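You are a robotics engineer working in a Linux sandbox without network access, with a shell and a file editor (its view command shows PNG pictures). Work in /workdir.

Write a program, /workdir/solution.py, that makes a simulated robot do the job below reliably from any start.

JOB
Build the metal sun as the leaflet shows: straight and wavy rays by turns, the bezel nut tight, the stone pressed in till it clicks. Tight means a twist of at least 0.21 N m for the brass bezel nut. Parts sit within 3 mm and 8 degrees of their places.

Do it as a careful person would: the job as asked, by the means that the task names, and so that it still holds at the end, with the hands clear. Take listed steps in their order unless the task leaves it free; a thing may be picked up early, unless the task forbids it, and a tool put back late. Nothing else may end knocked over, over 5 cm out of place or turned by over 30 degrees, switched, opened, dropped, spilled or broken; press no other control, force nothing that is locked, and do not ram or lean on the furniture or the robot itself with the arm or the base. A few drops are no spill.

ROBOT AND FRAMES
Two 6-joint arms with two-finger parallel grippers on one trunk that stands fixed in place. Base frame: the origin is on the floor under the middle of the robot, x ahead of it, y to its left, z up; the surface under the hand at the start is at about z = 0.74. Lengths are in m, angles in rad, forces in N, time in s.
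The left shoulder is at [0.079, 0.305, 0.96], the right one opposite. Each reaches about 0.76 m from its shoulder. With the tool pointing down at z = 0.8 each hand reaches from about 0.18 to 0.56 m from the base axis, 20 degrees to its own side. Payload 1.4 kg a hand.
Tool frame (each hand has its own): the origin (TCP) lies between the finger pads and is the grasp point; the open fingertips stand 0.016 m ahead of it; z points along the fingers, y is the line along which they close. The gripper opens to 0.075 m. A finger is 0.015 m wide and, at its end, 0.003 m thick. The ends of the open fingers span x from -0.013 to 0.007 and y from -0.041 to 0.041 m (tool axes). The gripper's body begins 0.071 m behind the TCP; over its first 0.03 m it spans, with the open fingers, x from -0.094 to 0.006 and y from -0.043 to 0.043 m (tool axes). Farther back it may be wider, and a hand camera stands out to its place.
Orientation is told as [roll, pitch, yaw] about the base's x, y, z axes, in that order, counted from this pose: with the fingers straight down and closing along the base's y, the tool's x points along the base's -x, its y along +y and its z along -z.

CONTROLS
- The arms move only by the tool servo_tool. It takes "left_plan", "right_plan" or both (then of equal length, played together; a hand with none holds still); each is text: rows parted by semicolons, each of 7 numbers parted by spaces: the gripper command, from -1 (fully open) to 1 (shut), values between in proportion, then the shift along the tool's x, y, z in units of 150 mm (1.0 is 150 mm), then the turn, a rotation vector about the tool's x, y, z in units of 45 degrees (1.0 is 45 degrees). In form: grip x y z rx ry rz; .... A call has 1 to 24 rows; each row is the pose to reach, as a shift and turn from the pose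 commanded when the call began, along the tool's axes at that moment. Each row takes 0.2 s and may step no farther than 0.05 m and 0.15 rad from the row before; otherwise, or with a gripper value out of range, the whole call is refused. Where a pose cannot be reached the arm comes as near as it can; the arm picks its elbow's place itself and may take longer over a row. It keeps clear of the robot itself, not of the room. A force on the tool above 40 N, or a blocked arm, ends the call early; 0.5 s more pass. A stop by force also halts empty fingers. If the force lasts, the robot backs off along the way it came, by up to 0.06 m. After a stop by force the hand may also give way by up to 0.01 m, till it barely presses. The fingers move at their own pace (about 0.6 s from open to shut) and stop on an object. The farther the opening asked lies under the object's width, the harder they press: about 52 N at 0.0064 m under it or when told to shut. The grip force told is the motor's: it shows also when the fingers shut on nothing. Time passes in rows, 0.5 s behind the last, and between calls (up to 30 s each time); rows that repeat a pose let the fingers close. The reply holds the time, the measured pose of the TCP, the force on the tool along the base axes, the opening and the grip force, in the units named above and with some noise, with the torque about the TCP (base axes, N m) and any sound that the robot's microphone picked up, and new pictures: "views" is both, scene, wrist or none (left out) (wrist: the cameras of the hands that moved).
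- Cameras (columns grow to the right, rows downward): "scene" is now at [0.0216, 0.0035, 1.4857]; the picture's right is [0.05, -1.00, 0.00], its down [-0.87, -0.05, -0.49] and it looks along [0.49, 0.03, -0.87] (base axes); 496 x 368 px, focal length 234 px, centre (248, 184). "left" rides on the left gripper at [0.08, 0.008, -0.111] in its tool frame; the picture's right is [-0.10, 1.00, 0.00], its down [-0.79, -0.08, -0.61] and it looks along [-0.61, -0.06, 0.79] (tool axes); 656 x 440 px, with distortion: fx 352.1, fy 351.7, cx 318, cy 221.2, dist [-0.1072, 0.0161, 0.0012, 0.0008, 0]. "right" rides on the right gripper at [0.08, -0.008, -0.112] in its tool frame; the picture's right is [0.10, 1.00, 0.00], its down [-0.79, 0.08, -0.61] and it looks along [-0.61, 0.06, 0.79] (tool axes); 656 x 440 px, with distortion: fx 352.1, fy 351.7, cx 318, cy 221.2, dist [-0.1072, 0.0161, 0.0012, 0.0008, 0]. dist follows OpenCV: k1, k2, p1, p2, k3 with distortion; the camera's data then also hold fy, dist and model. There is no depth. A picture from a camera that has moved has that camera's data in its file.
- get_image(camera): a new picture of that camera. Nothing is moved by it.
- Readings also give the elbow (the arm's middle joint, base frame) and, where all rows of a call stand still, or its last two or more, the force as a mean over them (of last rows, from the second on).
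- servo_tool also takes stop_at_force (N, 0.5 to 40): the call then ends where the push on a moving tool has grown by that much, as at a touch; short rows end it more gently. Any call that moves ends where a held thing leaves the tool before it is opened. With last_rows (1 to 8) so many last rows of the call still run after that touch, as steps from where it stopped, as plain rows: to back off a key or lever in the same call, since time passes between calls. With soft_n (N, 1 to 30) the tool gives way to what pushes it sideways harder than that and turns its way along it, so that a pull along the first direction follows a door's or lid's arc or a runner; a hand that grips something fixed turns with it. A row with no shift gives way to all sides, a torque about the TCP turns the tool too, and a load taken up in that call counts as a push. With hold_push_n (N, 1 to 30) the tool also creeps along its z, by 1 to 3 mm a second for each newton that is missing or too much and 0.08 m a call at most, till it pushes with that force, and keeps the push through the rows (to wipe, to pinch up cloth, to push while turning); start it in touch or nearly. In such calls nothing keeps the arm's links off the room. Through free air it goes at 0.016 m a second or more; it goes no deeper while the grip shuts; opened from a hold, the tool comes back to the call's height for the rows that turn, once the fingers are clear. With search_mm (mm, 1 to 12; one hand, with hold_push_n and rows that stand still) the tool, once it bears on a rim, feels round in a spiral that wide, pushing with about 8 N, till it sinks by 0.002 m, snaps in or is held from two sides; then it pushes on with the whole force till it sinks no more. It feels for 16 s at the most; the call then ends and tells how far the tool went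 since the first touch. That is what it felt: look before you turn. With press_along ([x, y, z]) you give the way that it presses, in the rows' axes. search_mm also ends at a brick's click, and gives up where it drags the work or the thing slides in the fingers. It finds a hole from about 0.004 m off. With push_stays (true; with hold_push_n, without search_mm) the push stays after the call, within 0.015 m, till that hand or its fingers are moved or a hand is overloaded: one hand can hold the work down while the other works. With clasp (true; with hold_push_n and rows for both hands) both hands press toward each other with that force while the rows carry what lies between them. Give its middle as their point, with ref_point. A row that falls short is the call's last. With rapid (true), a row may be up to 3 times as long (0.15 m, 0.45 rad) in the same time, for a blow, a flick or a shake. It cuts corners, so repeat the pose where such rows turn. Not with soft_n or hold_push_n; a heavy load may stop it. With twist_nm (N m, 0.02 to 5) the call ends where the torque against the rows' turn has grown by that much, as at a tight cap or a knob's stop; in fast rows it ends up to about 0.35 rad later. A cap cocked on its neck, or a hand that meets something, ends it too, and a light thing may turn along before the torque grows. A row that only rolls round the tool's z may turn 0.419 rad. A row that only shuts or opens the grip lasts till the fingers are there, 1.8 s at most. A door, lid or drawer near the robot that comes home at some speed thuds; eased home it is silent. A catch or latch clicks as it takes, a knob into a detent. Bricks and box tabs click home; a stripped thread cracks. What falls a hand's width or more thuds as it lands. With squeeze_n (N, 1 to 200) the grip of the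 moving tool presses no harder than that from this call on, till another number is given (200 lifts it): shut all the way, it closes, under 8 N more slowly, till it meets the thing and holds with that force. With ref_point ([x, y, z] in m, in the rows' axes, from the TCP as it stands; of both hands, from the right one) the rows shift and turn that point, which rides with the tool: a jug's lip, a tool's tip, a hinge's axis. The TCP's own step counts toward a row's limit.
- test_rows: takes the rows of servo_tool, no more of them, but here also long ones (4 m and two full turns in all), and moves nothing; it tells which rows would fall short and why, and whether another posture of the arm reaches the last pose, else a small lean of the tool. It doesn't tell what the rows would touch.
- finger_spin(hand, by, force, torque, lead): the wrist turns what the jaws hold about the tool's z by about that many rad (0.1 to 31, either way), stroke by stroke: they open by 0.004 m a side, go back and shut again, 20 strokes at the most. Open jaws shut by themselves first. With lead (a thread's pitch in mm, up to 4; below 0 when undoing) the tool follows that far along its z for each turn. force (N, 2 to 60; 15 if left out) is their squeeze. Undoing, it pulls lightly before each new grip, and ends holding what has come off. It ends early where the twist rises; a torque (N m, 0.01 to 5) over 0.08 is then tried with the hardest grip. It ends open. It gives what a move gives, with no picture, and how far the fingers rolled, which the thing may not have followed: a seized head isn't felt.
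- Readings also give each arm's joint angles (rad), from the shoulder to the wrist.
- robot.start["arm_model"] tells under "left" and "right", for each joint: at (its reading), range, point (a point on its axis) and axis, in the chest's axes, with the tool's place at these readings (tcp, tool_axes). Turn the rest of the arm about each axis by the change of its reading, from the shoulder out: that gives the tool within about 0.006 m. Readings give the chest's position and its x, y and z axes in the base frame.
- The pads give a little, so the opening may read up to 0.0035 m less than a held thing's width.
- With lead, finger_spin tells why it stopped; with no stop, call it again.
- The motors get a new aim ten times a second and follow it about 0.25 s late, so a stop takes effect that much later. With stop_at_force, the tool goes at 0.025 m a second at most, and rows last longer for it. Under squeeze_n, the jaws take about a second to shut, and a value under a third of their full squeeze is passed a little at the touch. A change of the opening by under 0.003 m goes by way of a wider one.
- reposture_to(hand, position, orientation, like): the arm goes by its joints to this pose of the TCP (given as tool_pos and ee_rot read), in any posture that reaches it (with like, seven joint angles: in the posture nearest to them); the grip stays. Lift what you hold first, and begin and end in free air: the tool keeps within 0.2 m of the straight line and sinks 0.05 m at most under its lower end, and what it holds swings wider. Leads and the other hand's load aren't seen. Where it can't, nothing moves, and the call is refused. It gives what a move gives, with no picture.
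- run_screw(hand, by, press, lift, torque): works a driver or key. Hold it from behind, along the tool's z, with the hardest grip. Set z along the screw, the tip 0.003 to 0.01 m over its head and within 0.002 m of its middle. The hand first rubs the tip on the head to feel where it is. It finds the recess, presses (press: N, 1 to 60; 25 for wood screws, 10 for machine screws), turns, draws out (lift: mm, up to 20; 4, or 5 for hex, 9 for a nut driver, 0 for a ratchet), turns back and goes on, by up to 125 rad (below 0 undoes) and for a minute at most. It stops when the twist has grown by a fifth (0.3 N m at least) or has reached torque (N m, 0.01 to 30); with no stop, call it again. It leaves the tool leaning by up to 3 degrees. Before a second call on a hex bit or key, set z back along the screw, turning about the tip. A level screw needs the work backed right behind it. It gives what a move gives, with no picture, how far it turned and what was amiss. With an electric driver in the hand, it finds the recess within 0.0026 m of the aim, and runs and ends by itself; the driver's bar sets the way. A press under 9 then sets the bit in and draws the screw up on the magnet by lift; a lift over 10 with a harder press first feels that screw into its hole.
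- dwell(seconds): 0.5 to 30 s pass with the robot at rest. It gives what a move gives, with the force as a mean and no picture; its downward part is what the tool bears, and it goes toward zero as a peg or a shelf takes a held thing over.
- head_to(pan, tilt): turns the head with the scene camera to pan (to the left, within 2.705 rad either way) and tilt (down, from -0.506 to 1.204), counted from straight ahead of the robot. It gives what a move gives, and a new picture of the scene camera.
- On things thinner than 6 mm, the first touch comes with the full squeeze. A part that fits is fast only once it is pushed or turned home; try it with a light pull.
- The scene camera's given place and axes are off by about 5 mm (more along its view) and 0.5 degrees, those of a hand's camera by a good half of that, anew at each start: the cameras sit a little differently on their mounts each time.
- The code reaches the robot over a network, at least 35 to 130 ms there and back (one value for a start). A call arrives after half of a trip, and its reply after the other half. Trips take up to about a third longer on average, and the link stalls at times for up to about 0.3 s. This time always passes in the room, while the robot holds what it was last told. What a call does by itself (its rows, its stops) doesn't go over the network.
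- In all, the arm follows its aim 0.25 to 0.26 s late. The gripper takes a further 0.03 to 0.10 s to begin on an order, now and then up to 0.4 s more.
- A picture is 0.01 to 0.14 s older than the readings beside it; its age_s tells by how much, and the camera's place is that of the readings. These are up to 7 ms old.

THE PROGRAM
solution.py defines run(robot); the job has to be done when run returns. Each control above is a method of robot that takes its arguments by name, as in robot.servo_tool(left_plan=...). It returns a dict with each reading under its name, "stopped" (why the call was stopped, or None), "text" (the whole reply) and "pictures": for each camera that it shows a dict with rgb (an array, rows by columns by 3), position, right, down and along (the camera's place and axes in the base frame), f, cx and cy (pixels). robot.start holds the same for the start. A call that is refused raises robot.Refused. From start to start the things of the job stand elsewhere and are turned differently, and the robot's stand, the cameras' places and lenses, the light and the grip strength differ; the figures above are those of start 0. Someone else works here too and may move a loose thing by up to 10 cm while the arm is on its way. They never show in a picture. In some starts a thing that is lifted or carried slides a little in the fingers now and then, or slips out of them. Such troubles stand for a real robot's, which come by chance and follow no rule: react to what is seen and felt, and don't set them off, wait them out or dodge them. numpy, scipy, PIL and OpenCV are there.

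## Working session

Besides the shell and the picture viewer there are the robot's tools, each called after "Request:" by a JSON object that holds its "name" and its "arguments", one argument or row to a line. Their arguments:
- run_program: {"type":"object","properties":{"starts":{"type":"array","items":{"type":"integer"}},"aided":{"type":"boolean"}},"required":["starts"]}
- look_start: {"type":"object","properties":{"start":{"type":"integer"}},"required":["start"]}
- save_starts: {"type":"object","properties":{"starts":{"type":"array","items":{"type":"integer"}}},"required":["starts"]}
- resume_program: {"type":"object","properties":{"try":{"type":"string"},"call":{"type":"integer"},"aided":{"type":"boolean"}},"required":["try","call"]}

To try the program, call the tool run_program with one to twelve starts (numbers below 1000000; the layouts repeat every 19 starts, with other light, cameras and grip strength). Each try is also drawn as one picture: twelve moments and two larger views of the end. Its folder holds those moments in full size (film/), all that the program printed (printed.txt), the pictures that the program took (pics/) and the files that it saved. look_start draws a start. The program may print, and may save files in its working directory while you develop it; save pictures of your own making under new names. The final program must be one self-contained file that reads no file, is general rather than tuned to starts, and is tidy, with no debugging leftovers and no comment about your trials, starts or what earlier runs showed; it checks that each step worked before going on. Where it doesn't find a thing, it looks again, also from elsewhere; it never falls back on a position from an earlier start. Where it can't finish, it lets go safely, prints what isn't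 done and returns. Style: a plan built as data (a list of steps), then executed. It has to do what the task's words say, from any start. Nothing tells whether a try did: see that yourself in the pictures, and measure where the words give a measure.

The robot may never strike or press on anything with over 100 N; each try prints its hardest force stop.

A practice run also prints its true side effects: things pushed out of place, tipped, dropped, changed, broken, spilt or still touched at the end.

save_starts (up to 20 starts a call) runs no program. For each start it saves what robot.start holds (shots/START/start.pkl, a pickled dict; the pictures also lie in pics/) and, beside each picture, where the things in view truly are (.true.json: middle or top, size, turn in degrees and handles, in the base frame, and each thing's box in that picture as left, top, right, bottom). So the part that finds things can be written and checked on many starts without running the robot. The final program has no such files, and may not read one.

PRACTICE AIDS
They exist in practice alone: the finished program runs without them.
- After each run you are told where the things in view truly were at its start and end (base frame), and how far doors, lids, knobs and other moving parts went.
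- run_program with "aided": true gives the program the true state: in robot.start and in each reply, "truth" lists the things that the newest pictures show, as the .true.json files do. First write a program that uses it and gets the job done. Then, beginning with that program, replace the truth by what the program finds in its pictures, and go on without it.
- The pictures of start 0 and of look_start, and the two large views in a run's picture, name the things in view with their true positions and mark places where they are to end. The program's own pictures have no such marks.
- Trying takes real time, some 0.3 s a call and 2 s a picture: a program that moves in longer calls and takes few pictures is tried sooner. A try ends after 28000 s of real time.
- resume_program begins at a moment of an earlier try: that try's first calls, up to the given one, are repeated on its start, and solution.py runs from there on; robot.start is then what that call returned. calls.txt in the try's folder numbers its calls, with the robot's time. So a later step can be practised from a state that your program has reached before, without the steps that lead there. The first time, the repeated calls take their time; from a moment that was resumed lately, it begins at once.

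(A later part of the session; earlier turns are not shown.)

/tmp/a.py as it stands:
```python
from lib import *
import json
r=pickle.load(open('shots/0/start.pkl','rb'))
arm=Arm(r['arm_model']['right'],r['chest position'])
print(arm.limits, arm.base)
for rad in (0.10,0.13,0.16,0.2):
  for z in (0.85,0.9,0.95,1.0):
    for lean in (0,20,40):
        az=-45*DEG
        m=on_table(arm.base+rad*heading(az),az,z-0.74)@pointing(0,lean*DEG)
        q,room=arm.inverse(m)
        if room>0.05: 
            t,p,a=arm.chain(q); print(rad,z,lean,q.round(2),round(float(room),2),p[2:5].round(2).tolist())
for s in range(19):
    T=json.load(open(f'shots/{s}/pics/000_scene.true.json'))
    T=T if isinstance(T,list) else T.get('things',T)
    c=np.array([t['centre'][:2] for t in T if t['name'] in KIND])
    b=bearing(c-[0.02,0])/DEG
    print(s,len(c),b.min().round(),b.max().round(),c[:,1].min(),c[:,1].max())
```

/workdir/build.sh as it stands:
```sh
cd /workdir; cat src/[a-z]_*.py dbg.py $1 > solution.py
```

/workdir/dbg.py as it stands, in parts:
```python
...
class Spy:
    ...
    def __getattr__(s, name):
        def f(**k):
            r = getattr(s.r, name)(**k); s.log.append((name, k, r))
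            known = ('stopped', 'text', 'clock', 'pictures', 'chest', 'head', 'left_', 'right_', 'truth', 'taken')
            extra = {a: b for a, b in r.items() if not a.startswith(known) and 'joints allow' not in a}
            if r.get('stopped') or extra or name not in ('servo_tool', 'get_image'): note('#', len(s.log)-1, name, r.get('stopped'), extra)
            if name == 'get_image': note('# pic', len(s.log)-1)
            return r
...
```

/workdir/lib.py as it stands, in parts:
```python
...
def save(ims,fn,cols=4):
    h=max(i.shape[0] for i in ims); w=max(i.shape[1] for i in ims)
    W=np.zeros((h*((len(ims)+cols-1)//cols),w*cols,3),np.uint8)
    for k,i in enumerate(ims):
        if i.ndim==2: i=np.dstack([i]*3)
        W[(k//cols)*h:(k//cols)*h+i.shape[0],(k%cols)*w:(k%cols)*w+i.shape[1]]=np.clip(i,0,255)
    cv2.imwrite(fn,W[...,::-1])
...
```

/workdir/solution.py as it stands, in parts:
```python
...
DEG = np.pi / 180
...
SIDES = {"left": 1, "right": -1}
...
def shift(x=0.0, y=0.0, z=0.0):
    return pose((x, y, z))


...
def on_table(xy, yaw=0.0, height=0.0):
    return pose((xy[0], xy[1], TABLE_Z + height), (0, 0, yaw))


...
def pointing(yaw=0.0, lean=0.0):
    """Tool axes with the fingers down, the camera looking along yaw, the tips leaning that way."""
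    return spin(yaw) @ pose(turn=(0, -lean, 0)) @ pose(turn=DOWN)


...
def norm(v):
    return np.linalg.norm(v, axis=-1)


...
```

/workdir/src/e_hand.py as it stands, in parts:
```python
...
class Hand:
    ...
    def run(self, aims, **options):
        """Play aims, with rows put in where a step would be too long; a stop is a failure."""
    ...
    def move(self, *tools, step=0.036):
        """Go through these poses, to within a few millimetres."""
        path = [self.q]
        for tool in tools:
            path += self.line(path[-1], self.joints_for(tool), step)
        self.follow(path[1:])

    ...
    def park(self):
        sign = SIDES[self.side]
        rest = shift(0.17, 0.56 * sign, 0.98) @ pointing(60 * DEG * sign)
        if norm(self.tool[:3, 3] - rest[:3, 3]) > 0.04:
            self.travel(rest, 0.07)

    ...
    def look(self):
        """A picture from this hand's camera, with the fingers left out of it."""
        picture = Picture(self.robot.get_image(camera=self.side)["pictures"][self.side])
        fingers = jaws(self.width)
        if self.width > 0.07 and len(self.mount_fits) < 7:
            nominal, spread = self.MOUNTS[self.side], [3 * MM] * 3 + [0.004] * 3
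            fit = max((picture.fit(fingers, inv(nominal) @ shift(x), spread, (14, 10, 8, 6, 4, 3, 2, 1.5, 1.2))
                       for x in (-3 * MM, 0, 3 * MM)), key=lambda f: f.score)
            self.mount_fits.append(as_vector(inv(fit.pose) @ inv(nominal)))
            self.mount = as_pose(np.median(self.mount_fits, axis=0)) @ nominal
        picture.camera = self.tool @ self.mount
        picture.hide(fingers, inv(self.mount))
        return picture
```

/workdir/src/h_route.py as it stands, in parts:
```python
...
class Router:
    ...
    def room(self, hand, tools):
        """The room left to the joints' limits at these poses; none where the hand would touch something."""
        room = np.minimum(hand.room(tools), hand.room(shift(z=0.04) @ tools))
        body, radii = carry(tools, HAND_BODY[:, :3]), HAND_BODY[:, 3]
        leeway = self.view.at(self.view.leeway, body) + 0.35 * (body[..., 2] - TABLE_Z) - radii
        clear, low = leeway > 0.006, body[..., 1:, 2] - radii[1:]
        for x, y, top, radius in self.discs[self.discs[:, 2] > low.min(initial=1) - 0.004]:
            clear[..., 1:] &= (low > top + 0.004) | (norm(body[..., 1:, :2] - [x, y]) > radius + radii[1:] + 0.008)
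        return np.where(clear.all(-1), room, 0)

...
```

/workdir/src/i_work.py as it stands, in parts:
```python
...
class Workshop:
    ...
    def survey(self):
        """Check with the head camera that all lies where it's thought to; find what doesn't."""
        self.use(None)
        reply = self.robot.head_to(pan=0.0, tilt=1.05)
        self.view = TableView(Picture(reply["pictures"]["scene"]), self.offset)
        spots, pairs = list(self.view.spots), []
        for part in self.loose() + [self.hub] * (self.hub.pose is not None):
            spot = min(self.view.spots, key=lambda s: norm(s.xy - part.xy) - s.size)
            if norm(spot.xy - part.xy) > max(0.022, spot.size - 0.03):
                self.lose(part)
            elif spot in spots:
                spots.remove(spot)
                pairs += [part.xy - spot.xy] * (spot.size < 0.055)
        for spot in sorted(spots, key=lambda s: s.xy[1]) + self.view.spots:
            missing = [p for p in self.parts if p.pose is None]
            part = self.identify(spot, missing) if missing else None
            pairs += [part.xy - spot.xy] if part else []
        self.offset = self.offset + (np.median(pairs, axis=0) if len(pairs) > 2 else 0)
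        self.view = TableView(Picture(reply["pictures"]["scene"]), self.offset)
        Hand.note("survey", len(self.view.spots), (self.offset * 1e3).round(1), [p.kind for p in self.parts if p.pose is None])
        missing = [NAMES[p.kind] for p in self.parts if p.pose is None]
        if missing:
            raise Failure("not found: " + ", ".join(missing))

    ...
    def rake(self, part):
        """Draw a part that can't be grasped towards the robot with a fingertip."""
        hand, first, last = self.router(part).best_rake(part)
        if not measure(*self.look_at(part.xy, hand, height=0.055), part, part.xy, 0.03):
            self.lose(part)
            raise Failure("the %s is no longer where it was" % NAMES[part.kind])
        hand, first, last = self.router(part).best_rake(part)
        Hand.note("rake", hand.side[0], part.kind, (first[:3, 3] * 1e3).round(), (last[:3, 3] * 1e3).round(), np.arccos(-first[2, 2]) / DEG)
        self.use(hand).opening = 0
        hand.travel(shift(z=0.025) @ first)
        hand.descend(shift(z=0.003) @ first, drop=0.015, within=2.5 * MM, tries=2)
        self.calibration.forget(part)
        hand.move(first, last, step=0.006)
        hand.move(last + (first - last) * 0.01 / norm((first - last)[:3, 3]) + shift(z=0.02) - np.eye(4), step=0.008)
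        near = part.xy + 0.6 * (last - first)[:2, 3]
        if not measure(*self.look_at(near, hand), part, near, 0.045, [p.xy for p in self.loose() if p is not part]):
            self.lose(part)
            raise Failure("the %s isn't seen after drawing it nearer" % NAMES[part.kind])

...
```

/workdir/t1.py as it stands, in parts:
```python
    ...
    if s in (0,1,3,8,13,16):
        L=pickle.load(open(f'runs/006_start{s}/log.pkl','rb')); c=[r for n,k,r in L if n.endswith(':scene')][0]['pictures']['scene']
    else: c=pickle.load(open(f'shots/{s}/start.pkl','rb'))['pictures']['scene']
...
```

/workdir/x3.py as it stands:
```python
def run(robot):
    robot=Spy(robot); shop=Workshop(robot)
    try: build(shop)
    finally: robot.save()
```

```bash
cd /workdir && cp /tmp/a.py ta.py && python ta.py
```

```text
[[-2.583  3.019]
 [-1.536  2.059]
 [ 0.035  3.054]
 [-1.536  1.536]
 [ 0.035  3.107]
 [-2.059  2.059]] [ 0.06 -0.3 ]
0.1 0.85 0 [-0.79 -0.39  2.67  0.86  1.57  0.  ] 0.38 [[0.0, -0.24, 1.2], [0.16, -0.4, 1.09], [0.19, -0.43, 1.02]]
0.1 0.85 20 [-0.79 -0.93  2.85  0.87  1.57  0.  ] 0.21 [[-0.08, -0.16, 1.12], [0.1, -0.34, 1.09], [0.15, -0.39, 1.03]]
0.1 0.9 0 [-0.79 -0.48  2.51  1.12  1.57  0.  ] 0.42 [[-0.01, -0.23, 1.19], [0.16, -0.4, 1.14], [0.19, -0.43, 1.07]]
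0.1 0.9 20 [-0.79 -0.93  2.65  1.07  1.57  0.  ] 0.4 [[-0.08, -0.16, 1.12], [0.1, -0.34, 1.14], [0.15, -0.39, 1.08]]
0.1 0.9 40 [-0.78 -1.45  2.76  1.13  1.57  0.  ] 0.08 [[-0.11, -0.13, 0.99], [0.05, -0.29, 1.11], [0.1, -0.34, 1.08]]
0.1 0.95 0 [-0.79 -0.51  2.32  1.33  1.57  0.  ] 0.21 [[-0.02, -0.22, 1.19], [0.16, -0.4, 1.19], [0.19, -0.43, 1.12]]
0.1 0.95 20 [-0.79 -0.89  2.44  1.24  1.57  0.  ] 0.3 [[-0.07, -0.17, 1.13], [0.1, -0.34, 1.19], [0.15, -0.39, 1.13]]
0.1 0.95 40 [-0.78 -1.31  2.56  1.19  1.57  0.  ] 0.23 [[-0.11, -0.13, 1.03], [0.05, -0.29, 1.16], [0.1, -0.34, 1.13]]
0.1 1.0 20 [-0.79 -0.82  2.22  1.39  1.57  0.  ] 0.15 [[-0.06, -0.18, 1.14], [0.1, -0.34, 1.24], [0.15, -0.39, 1.18]]
0.1 1.0 40 [-0.78 -1.17  2.35  1.27  1.57  0.  ] 0.27 [[-0.1, -0.14, 1.06], [0.05, -0.29, 1.21], [0.1, -0.34, 1.18]]
0.13 0.85 0 [-0.79 -0.25  2.58  0.81  1.57  0.  ] 0.47 [[0.03, -0.27, 1.22], [0.18, -0.42, 1.09], [0.21, -0.45, 1.02]]
0.13 0.85 20 [-0.79 -0.72  2.8   0.71  1.57  0.  ] 0.25 [[-0.05, -0.19, 1.16], [0.12, -0.36, 1.09], [0.17, -0.41, 1.03]]
0.13 0.85 40 [-0.79 -1.36  2.98  0.82  1.57  0.  ] 0.07 [[-0.11, -0.13, 1.01], [0.07, -0.31, 1.06], [0.12, -0.36, 1.03]]
0.13 0.9 0 [-0.79 -0.34  2.43  1.06  1.57  0.  ] 0.48 [[0.01, -0.25, 1.21], [0.18, -0.42, 1.14], [0.21, -0.45, 1.07]]
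0.13 0.9 20 [-0.79 -0.77  2.61  0.94  1.57  0.  ] 0.44 [[-0.06, -0.18, 1.15], [0.12, -0.36, 1.14], [0.17, -0.41, 1.08]]
0.13 0.9 40 [-0.79 -1.27  2.78  0.93  1.57  0.  ] 0.27 [[-0.1, -0.14, 1.04], [0.07, -0.31, 1.11], [0.12, -0.36, 1.08]]
0.13 0.95 0 [-0.79 -0.38  2.25  1.27  1.57  0.  ] 0.26 [[0.01, -0.25, 1.21], [0.18, -0.42, 1.19], [0.21, -0.45, 1.12]]
0.13 0.95 20 [-0.79 -0.75  2.41  1.13  1.57  0.  ] 0.4 [[-0.05, -0.19, 1.15], [0.12, -0.36, 1.19], [0.17, -0.41, 1.13]]
0.13 0.95 40 [-0.79 -1.17  2.58  1.03  1.57  0.  ] 0.37 [[-0.1, -0.14, 1.06], [0.07, -0.31, 1.16], [0.12, -0.36, 1.13]]
0.13 1.0 0 [-0.79 -0.37  2.05  1.47  1.57  0.  ] 0.07 [[0.01, -0.25, 1.21], [0.18, -0.42, 1.24], [0.21, -0.45, 1.17]]
0.13 1.0 20 [-0.79 -0.7   2.19  1.3   1.57  0.  ] 0.24 [[-0.05, -0.19, 1.16], [0.12, -0.36, 1.24], [0.17, -0.41, 1.18]]
0.13 1.0 40 [-0.79 -1.06  2.36  1.15  1.57  0.  ] 0.39 [[-0.09, -0.15, 1.09], [0.07, -0.31, 1.21], [0.12, -0.36, 1.18]]
0.16 0.85 0 [-0.79 -0.12  2.48  0.78  1.57  0.  ] 0.58 [[0.05, -0.29, 1.22], [0.2, -0.44, 1.09], [0.23, -0.47, 1.02]]
0.16 0.85 20 [-0.79 -0.53  2.74  0.59  1.57  0.  ] 0.32 [[-0.02, -0.22, 1.19], [0.14, -0.38, 1.09], [0.19, -0.43, 1.03]]
0.16 0.85 40 [-0.79 -1.07  2.98  0.54  1.57  0.  ] 0.08 [[-0.09, -0.15, 1.09], [0.09, -0.33, 1.06], [0.14, -0.38, 1.03]]
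0.16 0.9 0 [-0.79 -0.21  2.34  1.02  1.57  0.  ] 0.52 [[0.03, -0.27, 1.22], [0.2, -0.44, 1.14], [0.23, -0.47, 1.07]]
0.16 0.9 20 [-0.79 -0.61  2.56  0.84  1.57  0.  ] 0.49 [[-0.03, -0.21, 1.18], [0.14, -0.38, 1.14], [0.19, -0.43, 1.08]]
0.16 0.9 40 [-0.79 -1.07  2.78  0.73  1.57  0.  ] 0.27 [[-0.09, -0.15, 1.09], [0.09, -0.33, 1.11], [0.14, -0.38, 1.08]]
0.16 0.95 0 [-0.79 -0.26  2.17  1.23  1.57  0.  ] 0.3 [[0.03, -0.27, 1.22], [0.2, -0.44, 1.19], [0.23, -0.47, 1.12]]
0.16 0.95 20 [-0.79 -0.62  2.37  1.04  1.57  0.  ] 0.49 [[-0.03, -0.21, 1.18], [0.14, -0.38, 1.19], [0.19, -0.43, 1.13]]
0.16 0.95 40 [-0.79 -1.02  2.57  0.89  1.57  0.  ] 0.48 [[-0.08, -0.16, 1.1], [0.09, -0.33, 1.16], [0.14, -0.38, 1.13]]
0.16 1.0 0 [-0.79 -0.26  1.97  1.43  1.57  0.  ] 0.11 [[0.03, -0.27, 1.22], [0.2, -0.44, 1.24], [0.23, -0.47, 1.17]]
0.16 1.0 20 [-0.79 -0.58  2.15  1.22  1.57  0.  ] 0.31 [[-0.03, -0.21, 1.18], [0.14, -0.38, 1.24], [0.19, -0.43, 1.18]]
0.16 1.0 40 [-0.79 -0.94  2.36  1.03  1.57  0.  ] 0.51 [[-0.08, -0.16, 1.12], [0.09, -0.33, 1.21], [0.14, -0.38, 1.18]]
0.2 0.85 0 [-0.79  0.04  2.33  0.77  1.57  0.  ] 0.72 [[0.08, -0.32, 1.22], [0.23, -0.47, 1.09], [0.26, -0.5, 1.02]]
0.2 0.85 20 [-0.79 -0.32  2.63  0.49  1.57  0.  ] 0.43 [[0.02, -0.26, 1.21], [0.17, -0.41, 1.09], [0.22, -0.46, 1.03]]
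0.2 0.85 40 [-0.79 -0.72  2.92  0.24  1.57  0.  ] 0.13 [[-0.05, -0.19, 1.16], [0.12, -0.36, 1.06], [0.17, -0.41, 1.03]]
0.2 0.9 0 [-0.79 -0.05  2.2   0.99  1.57  0.  ] 0.54 [[0.06, -0.3, 1.22], [0.23, -0.47, 1.14], [0.26, -0.5, 1.07]]
0.2 0.9 20 [-0.79 -0.41  2.47  0.74  1.57  0.  ] 0.59 [[-0.0, -0.24, 1.2], [0.17, -0.41, 1.14], [0.22, -0.46, 1.08]]
0.2 0.9 40 [-0.79 -0.81  2.74  0.51  1.57  0.  ] 0.32 [[-0.06, -0.18, 1.14], [0.12, -0.36, 1.11], [0.17, -0.41, 1.08]]
0.2 0.95 0 [-0.79 -0.1   2.04  1.2   1.57  0.  ] 0.33 [[0.06, -0.3, 1.22], [0.23, -0.47, 1.19], [0.26, -0.5, 1.12]]
0.2 0.95 20 [-0.79 -0.44  2.28  0.95  1.57  0.  ] 0.59 [[-0.01, -0.23, 1.2], [0.17, -0.41, 1.19], [0.22, -0.46, 1.13]]
0.2 0.95 40 [-0.79 -0.81  2.54  0.72  1.57  0.  ] 0.51 [[-0.06, -0.18, 1.14], [0.12, -0.36, 1.16], [0.17, -0.41, 1.13]]
0.2 1.0 0 [-0.79 -0.1   1.85  1.4   1.57  0.  ] 0.13 [[0.05, -0.29, 1.22], [0.23, -0.47, 1.24], [0.26, -0.5, 1.17]]
0.2 1.0 20 [-0.79 -0.43  2.08  1.14  1.57  0.  ] 0.39 [[-0.0, -0.24, 1.2], [0.17, -0.41, 1.24], [0.22, -0.46, 1.18]]
0.2 1.0 40 [-0.79 -0.78  2.33  0.89  1.57  0.  ] 0.65 [[-0.06, -0.18, 1.15], [0.12, -0.36, 1.21], [0.17, -0.41, 1.18]]
0 14 -50.0 46.0 -0.454 0.47
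1 14 -41.0 39.0 -0.409 0.32
2 14 -40.0 40.0 -0.325 0.293
3 14 -29.0 48.0 -0.24 0.504
4 14 -44.0 37.0 -0.435 0.334
5 14 -26.0 46.0 -0.292 0.493
6 14 -43.0 46.0 -0.377 0.435
7 14 -24.0 42.0 -0.281 0.42
8 14 -34.0 45.0 -0.287 0.453
9 14 -36.0 35.0 -0.366 0.415
10 14 -35.0 41.0 -0.326 0.469
11 14 -53.0 51.0 -0.364 0.393
12 14 -34.0 53.0 -0.297 0.585
13 13 -43.0 25.0 -0.402 0.176
14 14 -27.0 48.0 -0.206 0.577
15 14 -43.0 33.0 -0.347 0.281
16 14 -46.0 56.0 -0.379 0.489
17 14 -21.0 46.0 -0.154 0.539
18 14 -49.0 46.0 -0.42 0.361
```

```bash
cd /workdir && python - <<'E'
import re
def sub(f,a,b):
    s=open(f).read(); assert a in s,(f,a); open(f,'w').write(s.replace(a,b))
sub('src/e_hand.py','''        sign = SIDES[self.side]
        rest = shift(0.17, 0.56 * sign, 0.98) @ pointing(60 * DEG * sign)
''','''        """Fold the arm away, out of the head camera's view of the table."""
        rest = on_table(self.arm.base, 50 * DEG * SIDES[self.side], 0.21) @ shift(0.17) @ pointing()
''')
sub('src/i_work.py','pairs += [part.xy - spot.xy] * (spot.size < 0.055)','pairs += [part.xy - spot.xy] if spot.size < 0.055 else []')
sub('src/h_route.py','''        clear, low = leeway > 0.006, body[..., 1:, 2] - radii[1:]
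''','''        clear, low = (leeway > 0.006) & (body[..., 1] > self.view.right - 0.06), body[..., 1:, 2] - radii[1:]
''')
sub('src/i_work.py','''        hand.move(last + (first - last) * 0.01 / norm((first - last)[:3, 3]) + shift(z=0.02) - np.eye(4), step=0.008)
''','''        back = (first - last)[:2, 3]
        hand.move(shift(*(0.01 * back / norm(back)), 0.02) @ last, step=0.008)
''')
sub('src/i_work.py','near = part.xy + 0.6 * (last - first)[:2, 3]','near = part.xy - 0.6 * back')
sub('dbg.py',"'truth', 'taken')","'truth', 'taken', 'stops so far', 'hardest press')")
E
sh build.sh x3.py; python -m py_compile solution.py && echo ok
```

```text
ok
```

Request:
{"name": "run_program", "arguments": {
  "starts": [0,3,1,8],
  "aided": true
}}

```text
start 0: the program ran to its end; ended at 450 s after 218 calls; force stops 0; side effects: none; picture: runs/010_start0/film.png
truly, at the start (base frame, m): sun hub middle [0.376, -0.014, 0.754], turned -94.0 degrees; straight brass ray middle [0.403, 0.302, 0.745], turned 90.0 degrees; wavy copper ray middle [0.457, -0.265, 0.745], turned -83.0 degrees; straight brass ray middle [0.385, -0.243, 0.745], turned -91.0 degrees; wavy copper ray middle [0.41, 0.126, 0.745], turned -173.0 degrees; straight brass ray middle [0.57, -0.011, 0.745], turned -114.0 degrees; wavy copper ray middle [0.306, -0.234, 0.745], turned -67.0 degrees; straight brass ray middle [0.61, -0.128, 0.745], turned -112.0 degrees; wavy copper ray middle [0.585, 0.107, 0.745], turned 6.0 degrees; straight brass ray middle [0.454, -0.023, 0.745], turned -88.0 degrees; wavy copper ray middle [0.379, -0.143, 0.745], turned 29.0 degrees; copper face plate middle [0.467, 0.47, 0.747], turned 27.0 degrees; brass bezel nut middle [0.447, -0.344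, 0.748], turned -73.0 degrees; turquoise centre stone middle [0.395, -0.454, 0.748], turned 55.0 degrees; polish tin middle [0.42, 0.675, 0.748], turned -98.0 degrees
truly, at the end (base frame, m): sun hub middle [0.409, -0.065, 0.754], turned 54.0 degrees; straight brass ray middle [0.337, -0.043, 0.745], turned 162.0 degrees; wavy copper ray middle [0.457, -0.265, 0.745], turned -83.0 degrees; straight brass ray middle [0.482, -0.041, 0.745], turned 18.0 degrees; wavy copper ray middle [0.41, 0.126, 0.745], turned -173.0 degrees; straight brass ray middle [0.365, -0.128, 0.745], turned -125.0 degrees; wavy copper ray middle [0.306, -0.234, 0.745], turned -67.0 degrees; straight brass ray middle [0.578, -0.153, 0.745], turned -117.0 degrees; wavy copper ray middle [0.585, 0.107, 0.745], turned 6.0 degrees; straight brass ray middle [0.409, 0.011, 0.745], turned 90.0 degrees; wavy copper ray middle [0.543, -0.24, 0.745], turned -81.0 degrees; copper face plate middle [0.467, 0.47, 0.747], turned 27.0 degrees; brass bezel nut middle [0.447, -0.344, 0.748], turned -73.0 degrees; turquoise centre stone middle [0.395, -0.454, 0.748], turned 55.0 degrees; leaflet middle [0.771, -0.097, 0.873], turned -95.0 degrees; polish tin middle [0.42, 0.675, 0.748], turned -98.0 degrees
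truly, parts that move: teal mailer lid flap turns from 90 (shut) to 0 (open) degrees: -0 at the start, -0 to -0 on the way, -0 at the end
Trouble (set the hub where it can be worked on): the straight ray is no longer where it was
Trouble (put a straight ray into pocket 1): the straight ray has moved
Trouble (put a straight ray into pocket 9): the right arm was stopped: stopped in row 9 (right hand): the held thing left the tool; the commanded pose is now the measured one

start 3: the program ran to its end; ended at 583 s after 284 calls; force stops 0; side effects: sun ray9 is still touched; picture: runs/010_start3/film.png
truly, at the start (base frame, m): sun hub middle [0.475, 0.182, 0.754], turned -80.0 degrees; straight brass ray middle [0.354, 0.332, 0.745], turned 97.0 degrees; wavy copper ray middle [0.549, -0.134, 0.745], turned -10.0 degrees; straight brass ray middle [0.354, 0.007, 0.745], turned 66.0 degrees; wavy copper ray middle [0.474, 0.381, 0.745], turned 88.0 degrees; straight brass ray middle [0.593, 0.361, 0.745], turned -153.0 degrees; wavy copper ray middle [0.434, -0.089, 0.745], turned 18.0 degrees; straight brass ray middle [0.564, -0.022, 0.745], turned 157.0 degrees; wavy copper ray middle [0.626, 0.217, 0.745], turned 77.0 degrees; straight brass ray middle [0.485, 0.273, 0.745], turned 17.0 degrees; wavy copper ray middle [0.595, 0.075, 0.745], turned -27.0 degrees; copper face plate middle [0.472, 0.504, 0.747], turned -42.0 degrees; brass bezel nut middle [0.419, -0.157, 0.748], turned 159.0 degrees; turquoise centre stone middle [0.447, -0.24, 0.748], turned -113.0 degrees
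truly, at the end (base frame, m): sun hub middle [0.418, 0.175, 0.754], turned 71.0 degrees; straight brass ray middle [0.48, 0.218, 0.745], turned 34.0 degrees; wavy copper ray middle [0.549, -0.134, 0.745], turned -10.0 degrees; straight brass ray middle [0.397, 0.247, 0.745], turned 107.0 degrees; wavy copper ray middle [0.362, 0.216, 0.745], turned 143.0 degrees; straight brass ray middle [0.394, 0.103, 0.745], turned -108.0 degrees; wavy copper ray middle [0.362, 0.133, 0.745], turned -144.0 degrees; straight brass ray middle [0.478, 0.129, 0.745], turned -37.0 degrees; wavy copper ray middle [0.441, 0.242, 0.745], turned 70.0 degrees; straight brass ray middle [0.343, 0.176, 0.745], turned 179.0 degrees; wavy copper ray middle [0.435, 0.105, 0.764], turned -88.0 degrees; brass bezel nut middle [0.419, -0.157, 0.748], turned 159.0 degrees; turquoise centre stone middle [0.447, -0.24, 0.748], turned -113.0 degrees; leaflet middle [0.815, 0.087, 0.873], turned -84.0 degrees
Trouble (put a wavy ray into pocket 8): the wavy ray isn't seen between the fingers

start 1: the program ran to its end; ended at 482 s after 221 calls; force stops 0; side effects: sun ray8 is still touched; picture: runs/010_start1/film.png
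truly, at the start (base frame, m): sun hub middle [0.452, -0.028, 0.754], turned 58.0 degrees; straight brass ray middle [0.543, 0.252, 0.745], turned -95.0 degrees; wavy copper ray middle [0.624, -0.157, 0.745], turned -68.0 degrees; straight brass ray middle [0.507, -0.261, 0.745], turned -90.0 degrees; wavy copper ray middle [0.419, 0.079, 0.745], turned -13.0 degrees; straight brass ray middle [0.602, 0.214, 0.745], turned 107.0 degrees; wavy copper ray middle [0.425, -0.347, 0.745], turned -154.0 degrees; straight brass ray middle [0.634, -0.041, 0.745], turned -56.0 degrees; wavy copper ray middle [0.692, 0.15, 0.745], turned 103.0 degrees; straight brass ray middle [0.586, 0.073, 0.745], turned 1.0 degrees; wavy copper ray middle [0.524, -0.129, 0.745], turned 5.0 degrees; copper face plate middle [0.421, 0.32, 0.747], turned -13.0 degrees; brass bezel nut middle [0.509, -0.409, 0.748], turned 141.0 degrees; turquoise centre stone middle [0.681, -0.306, 0.748], turned 167.0 degrees; polish tin middle [0.52, 0.675, 0.748], turned -98.0 degrees
truly, at the end (base frame, m): sun hub middle [0.489, -0.341, 0.754], turned -169.0 degrees; straight brass ray middle [0.543, 0.252, 0.745], turned -95.0 degrees; wavy copper ray middle [0.555, -0.202, 0.745], turned -56.0 degrees; straight brass ray middle [0.564, -0.326, 0.745], turned 11.0 degrees; wavy copper ray middle [0.419, 0.079, 0.745], turned -13.0 degrees; straight brass ray middle [0.597, 0.214, 0.745], turned 99.0 degrees; wavy copper ray middle [0.425, -0.107, 0.745], turned 143.0 degrees; straight brass ray middle [0.498, -0.265, 0.745], turned 83.0 degrees; wavy copper ray middle [0.597, 0.149, 0.745], turned 54.0 degrees; straight brass ray middle [0.42, -0.309, 0.751], turned 156.0 degrees; wavy copper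 ray middle [0.524, -0.13, 0.745], turned 3.0 degrees; copper face plate middle [0.421, 0.32, 0.747], turned -13.0 degrees; brass bezel nut middle [0.423, -0.161, 0.748], turned -164.0 degrees
Trouble (put a straight ray into pocket 5): the straight ray is no longer where it was
Trouble (put a straight ray into pocket 5): the straight ray isn't seen between the fingers

start 8: the program ran to its end; ended at 109 s after 53 calls; force stops 0; side effects: none; picture: runs/010_start8/film.png
truly, at the start (base frame, m): sun hub middle [0.419, 0.101, 0.754], turned -171.0 degrees; straight brass ray middle [0.377, 0.363, 0.745], turned -16.0 degrees; wavy copper ray middle [0.61, -0.097, 0.745], turned -72.0 degrees; straight brass ray middle [0.427, -0.032, 0.745], turned 89.0 degrees; wavy copper ray middle [0.427, 0.261, 0.745], turned -66.0 degrees; straight brass ray middle [0.532, 0.37, 0.745], turned 87.0 degrees; wavy copper ray middle [0.313, -0.133, 0.745], turned -112.0 degrees; straight brass ray middle [0.585, 0.034, 0.745], turned -33.0 degrees; wavy copper ray middle [0.56, 0.212, 0.745], turned -151.0 degrees; straight brass ray middle [0.472, 0.409, 0.745], turned -83.0 degrees; wavy copper ray middle [0.514, 0.051, 0.745], turned -88.0 degrees; copper face plate middle [0.724, 0.453, 0.747], turned -142.0 degrees; brass bezel nut middle [0.384, -0.118, 0.748], turned -2.0 degrees; turquoise centre stone middle [0.439, -0.287, 0.748], turned -143.0 degrees; polish tin middle [0.47, 0.825, 0.748], turned -98.0 degrees
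truly, at the end (base frame, m): sun hub middle [0.419, 0.101, 0.754], turned -171.0 degrees; straight brass ray middle [0.377, 0.363, 0.745], turned -16.0 degrees; wavy copper ray middle [0.522, -0.13, 0.745], turned -64.0 degrees; straight brass ray middle [0.427, -0.032, 0.745], turned 89.0 degrees; wavy copper ray middle [0.427, 0.261, 0.745], turned -66.0 degrees; straight brass ray middle [0.532, 0.37, 0.745], turned 87.0 degrees; wavy copper ray middle [0.313, -0.133, 0.745], turned -112.0 degrees; straight brass ray middle [0.585, 0.034, 0.745], turned -33.0 degrees; wavy copper ray middle [0.56, 0.212, 0.745], turned -151.0 degrees; straight brass ray middle [0.472, 0.409, 0.745], turned -83.0 degrees; wavy copper ray middle [0.514, 0.051, 0.745], turned -88.0 degrees; copper face plate middle [0.724, 0.453, 0.747], turned -142.0 degrees; brass bezel nut middle [0.384, -0.118, 0.748], turned -2.0 degrees; turquoise centre stone middle [0.439, -0.287, 0.748], turned -143.0 degrees
Trouble (set the hub where it can be worked on): the face plate lies out of reach
Trouble (set the hub where it can be worked on): the face plate lies out of reach
Trouble (set the hub where it can be worked on): the face plate lies out of reach
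Trouble (set the hub where it can be worked on): the face plate lies out of reach
```

```bash
cd /workdir && cat > lg.sh <<'E'
#!/bin/sh
# lg.sh RUN_START [from-pattern-number] : condensed log
grep -v -E '^(descend|# pic|measure|held|sun|# [0-9]+ head_to|survey 1)' runs/$1/dbg.txt | cut -c1-220
E
chmod +x lg.sh; ./lg.sh 010_start0; echo; tail -12 runs/010_start0/dbg.txt | cut -c1-250
```

```text
===== set the hub where it can be worked on
site right [ 0.402 -0.06 ]
take r wavy 0  0.0195
TROUBLE the straight ray is no longer where it was
===== set the hub where it can be worked on
take r straight 0  0.0175
take r hub 0  0.007
===== put a straight ray into pocket 1
TROUBLE the straight ray has moved
===== put a straight ray into pocket 1
take r straight 0  0.0175
MISS [-2.  -2.1 13.9 -0.5  0.4 -0.7]
MISS [-1.6  0.7  8.1 -0.3  0.5  0.2]
MISS [ 2.8  2.3  9.2  0.1 -0.6  0.4]
MISS [-2.5 -0.2  8.2 -0.1  1.1 -0.5]
MISS [ 2.3 -1.2  6.2  0.1 -0.4 -0. ]
MISS [ 0.3 -1.3  6.6 -0.  -0.1 -0.1]
MISS [ 1.   0.1  8.5 -0.1 -0.2 -0.1]
SUNK 8.5 3.6 [0.1, -0.9, 0.3]
MISS [ 1.1  1.9 17.4  0.4  0.   0.3]
MISS [ 0.9  1.8 10.2  0.2 -0.2  0.5]
MISS [ 0.4 -0.4  8.1  0.  -0.  -0.2]
SUNK 8.1 5.9 [-0.3, 0.0, 1.2]
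sits straight [ 1.2 -0.1  0.5 -0.1  0.6 -0. ] 0.91
===== put a straight ray into pocket 3
take r straight 0  0.0175
MISS [ 0.4  1.9 18.3  0.4 -0.1 -0.1]
MISS [ 0.4  0.3  7.2 -0.5 -0.3 -0.1]
SUNK 7.2 7.5 [0.1, 0.5, 2.3]
sits straight [ 1.1  0.3  0.4  0.3 -0.2 -0.4] 0.88
===== put a straight ray into pocket 5
take l straight 0 B 0.0172
MISS [ 2.6 -4.5 15.3 -0.8 -0.3 -0.5]
MISS [ 0.5  0.1  8.3  0.1  0.  -0.2]
SUNK 8.3 7.4 [0.8, 0.7, 4.0]
sits straight [ 0.   0.5 -0.8  0.3 -0.3 -0.3] 0.99
===== put a straight ray into pocket 7
take r straight 33 B 0.0172
take l straight 12  0.0172
MISS [-5.5  3.5 16.2 -0.4  0.8 -0.1]
MISS [ 0.4 -1.9  6.3 -0.1  0.4 -0. ]
MISS [ 0.6 -0.   8.1  0.   0.2  0.1]
SUNK 8.1 7.8 [1.4, -1.5, 3.8]
sits straight [ 0.9 -0.2  0.3  0.4  0.3  0.4] 0.95
===== put a straight ray into pocket 9
take r straight 33 B 0.0172
# 217 servo_tool stopped in row 9 (right hand): the held thing left the tool; the commanded pose is now the measured one {}
TROUBLE the right arm was stopped: stopped in row 9 (right hand): the held thing left the tool; the commanded pose is now the measured one

# pic 209
sun [ 1.6  1.7  1.2  0.6 -0.7  0.1] 0.94 2633
sits straight [ 0.9 -0.2  0.3  0.4  0.3  0.4] 0.95
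===== put a straight ray into pocket 9
# 211 head_to None {}
survey 10 [ 8.5 -3.4] []
# pic 213
measure r straight [ 615.2 -100.   739.2    0.1   -0.1 -111.1] 0.85 9
descend [ 0.1  0.3  0.1  0.2 -0.1  0.1] [ 6. 23. -3.  5. 11.  6.]
take r straight 33 B 0.0172
# 217 servo_tool stopped in row 9 (right hand): the held thing left the tool; the commanded pose is now the measured one {}
TROUBLE the right arm was stopped: stopped in row 9 (right hand): the held thing left the tool; the commanded pose is now the measured one
```

```bash
cd /workdir && ./lg.sh 010_start3; tail -12 runs/010_start3/dbg.txt | cut -c1-250; echo;  ./lg.sh 010_start1; tail -12 runs/010_start1/dbg.txt | cut -c1-250
```

```text
===== set the hub where it can be worked on
rake l wavy [643. 214. 754.] [566. 226. 754.] 29.99999999999999
site left [0.417 0.17 ]
take l straight 0  0.0175
take l hub 0  0.0068
===== put a straight ray into pocket 1
take l straight 0  0.0175
MISS [ 0.2  2.1 16.8 -0.8 -0.3  0.2]
MISS [ 0.1 -0.7  8.4 -0.4 -0.4  0.1]
MISS [-0.7  0.3  7.4 -0.1 -0.1 -0.1]
SUNK 7.4 7.3 [-0.9, 0.7, 3.7]
sits straight [ 0.3 -0.2 -0.6 -0.   0.3 -0.3] 0.91
===== put a straight ray into pocket 3
take l straight 0  0.0175
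MISS [-1.   0.4 15.7 -0.5  0.5  0.2]
MISS [ 1.6 -0.8  8.2 -0.2 -0.1  0.2]
MISS [-0.4 -0.7  8.6 -0.4  0.  -0. ]
MISS [ 0.3  0.2  8.6 -0.2  0.1 -0. ]
SUNK 8.6 8.1 [-1.4, 0.8, 3.7]
sits straight [ 0.8  0.1  0.2  0.2  0.1 -0. ] 1.0
===== put a straight ray into pocket 5
take l straight 0 B 0.0173
MISS [ 0.9 -1.  16.3 -0.3 -0.3 -0.1]
MISS [ 0.3  0.1  8.1 -0.4 -0.3 -0.2]
SUNK 8.1 8.0 [0.0, 1.0, 5.0]
sits straight [ 0.7  0.   0.2 -0.2  0.1 -0.1] 1.0
===== put a straight ray into pocket 7
take l straight 24 B 0.0171
MISS [ 0.  -5.9 15.4 -0.5  0.1  1.3]
MISS [-1.8 -2.1  7.7 -0.9  0.5  0.7]
MISS [-0.7 -0.2  8.  -0.   0.5 -0.1]
SUNK 8.0 8.8 [0.1, -0.2, 4.3]
sits straight [ 1.   0.2 -0.4  0.1  0.2 -0. ] 0.99
===== put a straight ray into pocket 9
take l straight 33 B 0.0171
take l straight 0  0.0173
MISS [-0.4 -0.7 14.1  1.5  0.5  0.1]
MISS [-3.6  1.1  9.2  0.   2.2  0. ]
MISS [ 2.   1.3  8.6 -0.4 -0.3  0.3]
MISS [ 0.7 -1.1  7.2 -0.3 -0.3  0.1]
MISS [ 0.3  0.8  8.5  0.6 -0.1  0.4]
MISS [-0.2  0.3  7.  -0.  -0.   0.1]
SUNK 7.0 8.2 [0.9, 0.1, 2.2]
sits straight [ 0.4  0.  -0.1  0.7  0.1 -0. ] 0.99
===== put a wavy ray into pocket 2
survey 9 [-1.8 12.1] []
take l wavy 0  0.0193
MISS [-0.4 -1.2 17.4  0.5 -0.  -3.8]
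MISS [ 2.3  1.   7.7 -0.3  0.2  0.3]
MISS [ 0.5 -1.7  7.8 -0.4 -0.3  0.1]
MISS [ 0.5 -0.4  7.9  0.1 -0.2  0.1]
SUNK 7.9 8.4 [1.5, 1.1, 4.6]
sits wavy [ 0.8 -0.2 -0.6 -0.5  0.1 -0.2] 0.97
===== put a wavy ray into pocket 4
survey 8 [-1.8 11.7] []
take l wavy 0 B 0.0191
MISS [ 3.  -1.5 18.6  0.6 -0.8  1.4]
MISS [ 0.9  0.7  6.9  0.  -0.5 -0.1]
MISS [ 0.3 -0.1  7.7  0.1 -0.5  0.3]
SUNK 7.7 8.4 [-0.7, 0.9, 6.8]
sits wavy [-0.1 -0.1 -1.1  0.1 -0.2  0.6] 0.98
===== put a wavy ray into pocket 6
survey 7 [-1.3 11.4] []
take l wavy 0 B 0.0191
MISS [ 2.9 -8.3 15.8  0.9 -0.2  3.5]
MISS [-1.7 -0.2  8.4  0.6 -0.1  0.2]
MISS [-0.3  0.1  6.7  0.  -0.3  0.1]
SUNK 6.7 6.7 [-1.2, 1.1, 5.8]
sits wavy [ 0.2  0.1 -0.5  0.1  0.3  1.7] 0.95
===== put a wavy ray into pocket 8
survey 6 [-0.5 11.3] []
take l wavy 24  0.0167
TROUBLE the wavy ray isn't seen between the fingers
sun [ 0.9  4.5  0.4 -0.9  0.3 -0.6] 0.92 3208
sits wavy [ 0.2  0.1 -0.5  0.1  0.3  1.7] 0.95
===== put a wavy ray into pocket 8
# 277 head_to None {}
survey 6 [-0.5 11.3] []
# pic 279
measure l wavy [566.9  81.6 739.7   0.1  -0.  -29.5] 0.97 0
descend [-1.5 -0.5 -1.1  0.  -0.3  0.1] [ 5. 18.  1.  8.  9. 10.]
take l wavy 24  0.0167
# pic 284
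held wavy [ 0.5  4.7  0.3 -0.1 -2.1 -8.2] 0.27 63
TROUBLE the wavy ray isn't seen between the fingers

===== set the hub where it can be worked on
rake r wavy [ 637. -129.  754.] [ 554. -182.  754.] 29.99999999999999
rake r straight [642. -15. 754.] [536. -66. 754.] 38.00000000000001
rake l wavy [710. 149. 752.] [592. 143. 752.] 45.0
site right [ 0.498 -0.34 ]
take r nut 0  0.0305
take r straight 0  0.0173
take r wavy 0 B 0.0195
take r hub 0  0.007
===== put a straight ray into pocket 1
take r straight 12  0.0175
MISS [-2.9  1.7 14.2  0.4  0.8  0.6]
MISS [ 1.5 -0.4  7.   0.3 -0.2  0.2]
MISS [ 1.9 -1.2  8.9 -0.1 -0.3 -0.2]
MISS [ 0.5 -0.1  9.  -0.2  0.2 -0.1]
SUNK 9.0 8.1 [0.2, 0.1, 3.0]
sits straight [ 1.3  0.1 -0.3 -0.1  0.4 -0.2] 0.97
===== put a straight ray into pocket 3
take r straight 12  0.0173
MISS [-2.2 -0.2 17.2 -0.1  0.7 -0. ]
MISS [-2.9 -0.3  8.1 -0.3 -0.2 -0.2]
MISS [ 1.7  0.6  7.6 -0.4  0.1  0.1]
MISS [ 0.9  0.1  7.6  0.3 -0.1  0.2]
SUNK 7.6 8.1 [-1.2, 0.7, 3.1]
sits straight [ 0.9  0.2  0.2 -0.  -0.   0. ] 0.97
===== put a straight ray into pocket 5
take l straight 24  0.0173
TROUBLE the straight ray is no longer where it was
===== put a straight ray into pocket 5
take l straight 40  0.017
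take r straight 0 B 0.0175
MISS [-3.4  2.5 17.2  0.6 -0.  -1.2]
MISS [-0.4  1.5  6.9  0.2 -0.  -0.2]
MISS [ 0.8  0.9  7.5  0.9 -0.2 -0.3]
TROUBLE the straight ray isn't seen between the fingers
descend [ 0.1  1.1 -0.  -0.3 -0.1 -0.2] [ 4. 13.  3.  7. 12.  8.]
descend [ 0.7 -0.6  1.   0.4  0.1  0.2] [ 4. 11.  3.  8.  8.  4.]
# pic 216
held straight [ 0.1  0.1  0.2  0.4 -0.1 -0. ] 0.69 325
sun [-0.   0.  -0.4  0.1 -0.1  0.1] 0.94 584
MISS [ 0.8  0.9  7.5  0.9 -0.2 -0.3]
descend [-0.7  0.5 -0.5 -0.2 -0.  -0.2] [ 4. 11.  5.  8. 11.  7.]
descend [-1.3 -0.6 -1.2  0.2 -0.4  0.1] [ 4. 14.  4.  7.  8.  6.]
descend [ 0.3 -0.4  1.1 -0.   0.1 -0.2] [ 5. 12.  4.  6.  8.  9.]
# pic 220
held straight [-0.1  0.  -0.   0.3  0.1  0. ] 0.59 301
TROUBLE the straight ray isn't seen between the fingers
```

```bash
cd /workdir && grep -n -B3 TROUBLE runs/010_start0/dbg.txt | cut -c1-150 | head -20;  grep -n -B3 'TROUBLE the straight ray is no' runs/010_start1/dbg.txt | cut -c1-150; cat > pv.py <<'E'
import sys
from lib import *
# pv.py scale cols RUN:callno ...
sc=float(sys.argv[1]); cols=int(sys.argv[2]); ims=[]; cache={}
for a in sys.argv[3:]:
    if ':' in a: run,a=a.split(':')
    if run not in cache: cache[run]=pickle.load(open(sorted(glob.glob(f'runs/{run.replace("_","_start")}'))[-1]+'/log.pkl','rb'))
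    L=cache[run]
    im=cv2.resize(list(L[int(a)][2]['pictures'].values())[0]['rgb'],None,fx=sc,fy=sc,interpolation=cv2.INTER_AREA if sc<1 else cv2.INTER_CUBIC); cv2.putText(im,run+':'+a,(3,14),0,.5,(255,0,255),1); ims.append(im)
save(ims,'v/a.png',cols)
E
python pv.py 1 2 010_3:279 284 010_1:216 220
```

```text
37-# pic 43
38-measure r wavy [ 530.1 -219.7  740.4    0.     0.   -81.8] 0.92 0
39-# pic 47
40:TROUBLE the straight ray is no longer where it was
--
66-survey 14 [ 5.6 -3. ] []
67-# pic 85
68-measure r straight [ 372.6 -215.8  739.7   -0.    -0.   -90.1] 0.94 1
69:TROUBLE the straight ray has moved
--
232-descend [ 0.1  0.3  0.1  0.2 -0.1  0.1] [ 6. 23. -3.  5. 11.  6.]
233-take r straight 33 B 0.0172
234-# 217 servo_tool stopped in row 9 (right hand): the held thing left the tool; the commanded pose is now the measured one {}
235:TROUBLE the right arm was stopped: stopped in row 9 (right hand): the held thing left the tool; the commanded pose is now the measured one
162-# pic 175
163-measure l straight [488.7   0.  740.1  -0.    0.  -40.9] 0.98 0
164-# pic 179
165:TROUBLE the straight ray is no longer where it was
```

View /workdir/v/a.png

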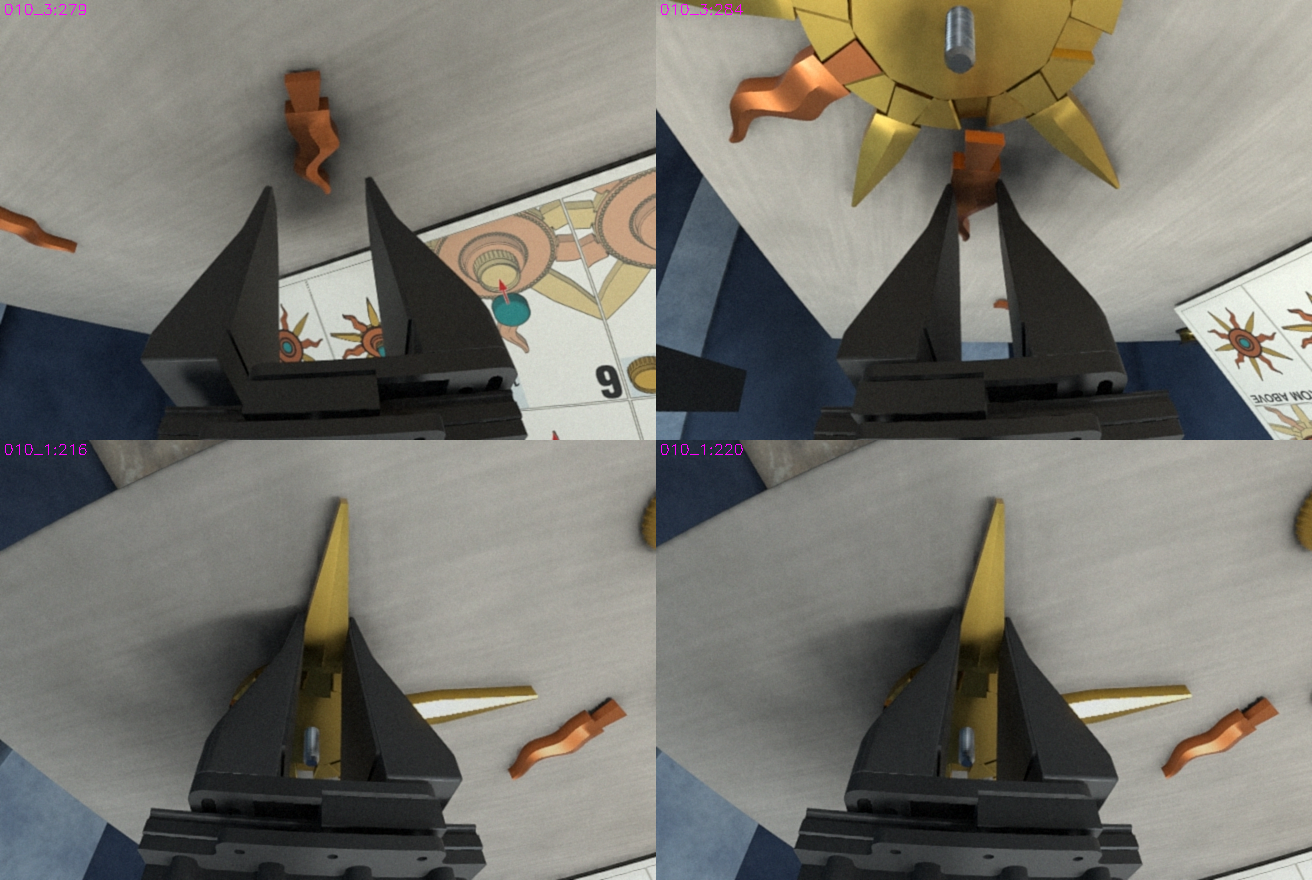

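```bash
cd /workdir && sed -n 70,125p runs/010_start0/dbg.txt | cut -c1-150 | grep -v -E '^(# pic|held)'; python pv.py 0.7 3 010_0:47 85 213 010_1:175 179
```

```text
===== put a straight ray into pocket 1
# 89 head_to None {}
survey 14 [ 2.4 -3.2] []
measure r straight [ 372.7 -215.3  740.4    0.     0.   -90.2] 0.96 0
descend [ 0.1 -0.1  0.5  0.1 -0.  -0. ] [ 4. 15.  6. 13. 10.  5.]
take r straight 0  0.0175
sun [ 0.9 -0.1 -0.8  0.2 -0.2  0.5] 0.93 1424
MISS [-2.  -2.1 13.9 -0.5  0.4 -0.7]
descend [-0.3 -0.4  0.7  0.2  0.   0.1] [ 5. 12.  9. 14.  8.  4.]
descend [ 1.6  0.7  1.1 -0.   0.4 -0.4] [ 3.  9. 11. 17. 10.  7.]
descend [ 2.   0.8  1.1 -0.   0.5 -0.1] [ 2.  7. 10. 21. 11.  8.]
sun [-0.5  0.1 -0.9 -0.1  0.1 -0.1] 0.91 1465
MISS [-1.6  0.7  8.1 -0.3  0.5  0.2]
descend [ 1.4  0.3 -0.1  0.2  0.4  0. ] [ 1.  5. 14. 28. 10.  7.]
descend [-0.7  0.4  0.4  0.1 -0.3  0. ] [-0.  7. 11. 23.  8.  6.]
descend [-3.   0.9 -1.3 -0.4 -0.7 -0.2] [ 0.  8. 13. 18. 11.  9.]
sun [ 0.4 -1.3 -0.1  0.1 -0.1 -0.1] 0.92 1400
MISS [ 2.8  2.3  9.2  0.1 -0.6  0.4]
descend [-0.2 -0.9  1.2  0.1 -0.  -0. ] [ 1.  7. 12. 15. 10. 10.]
descend [ 0.4  0.2  1.1  0.   0.2 -0.2] [ 0.  5. 13. 16. 10. 12.]
descend [ 2.1 -0.4  0.3 -0.   0.6  0.4] [ 1.  3. 14. 22. 12.  8.]
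sun [ 0.1  0.1 -0.1 -0.1 -0.1  0. ] 0.93 1455
MISS [-2.5 -0.2  8.2 -0.1  1.1 -0.5]
descend [ 1.1  0.3  6.2 -0.1  0.4 -0.1] [ 1. -7. 15. 19. 13.  9.]
descend [ 2.2  0.3 -0.4 -0.   0.6  0. ] [ 0. -8. 18. 27. 15.  8.]
descend [-1.4 -0.9  1.   0.1 -0.3  0. ] [ 1. -8. 16. 22. 13.  9.]
sun [-0.9  0.2  0.9  0.1  0.1  0.1] 0.95 1400
MISS [ 2.3 -1.2  6.2  0.1 -0.4 -0. ]
descend [ 0.4 -0.8  1.7  0.  -0.   0. ] [ 2. -7. 10. 16. 13.  9.]
descend [-0.2 -0.9 -1.   0.1 -0.   0.1] [ 3. -6.  9. 17. 11.  9.]
descend [-0.6 -0.5  0.9 -0.  -0.2  0.1] [ 4. -5.  6. 12. 11.  8.]
sun [ 0.6  0.9  0.1 -0.  -0.2 -0. ] 0.93 1467
MISS [ 0.3 -1.3  6.6 -0.  -0.1 -0.1]
descend [-2.  -0.4 -2.5 -0.1 -0.5  0.1] [ 5. -1.  7. 11. 11.  8.]
descend [-0.7  0.3 -2.9  0.  -0.2  0.1] [ 5.  2.  8. 14. 10.  7.]
descend [-0.5  0.2  0.1 -0.  -0.2 -0. ] [ 5.  4.  5.  9. 10.  7.]
sun [-0.4  0.1 -0.6 -0.   0.1  0. ] 0.93 1466
MISS [ 1.   0.1  8.5 -0.1 -0.2 -0.1]
SUNK 8.5 3.6 [0.1, -0.9, 0.3]
```

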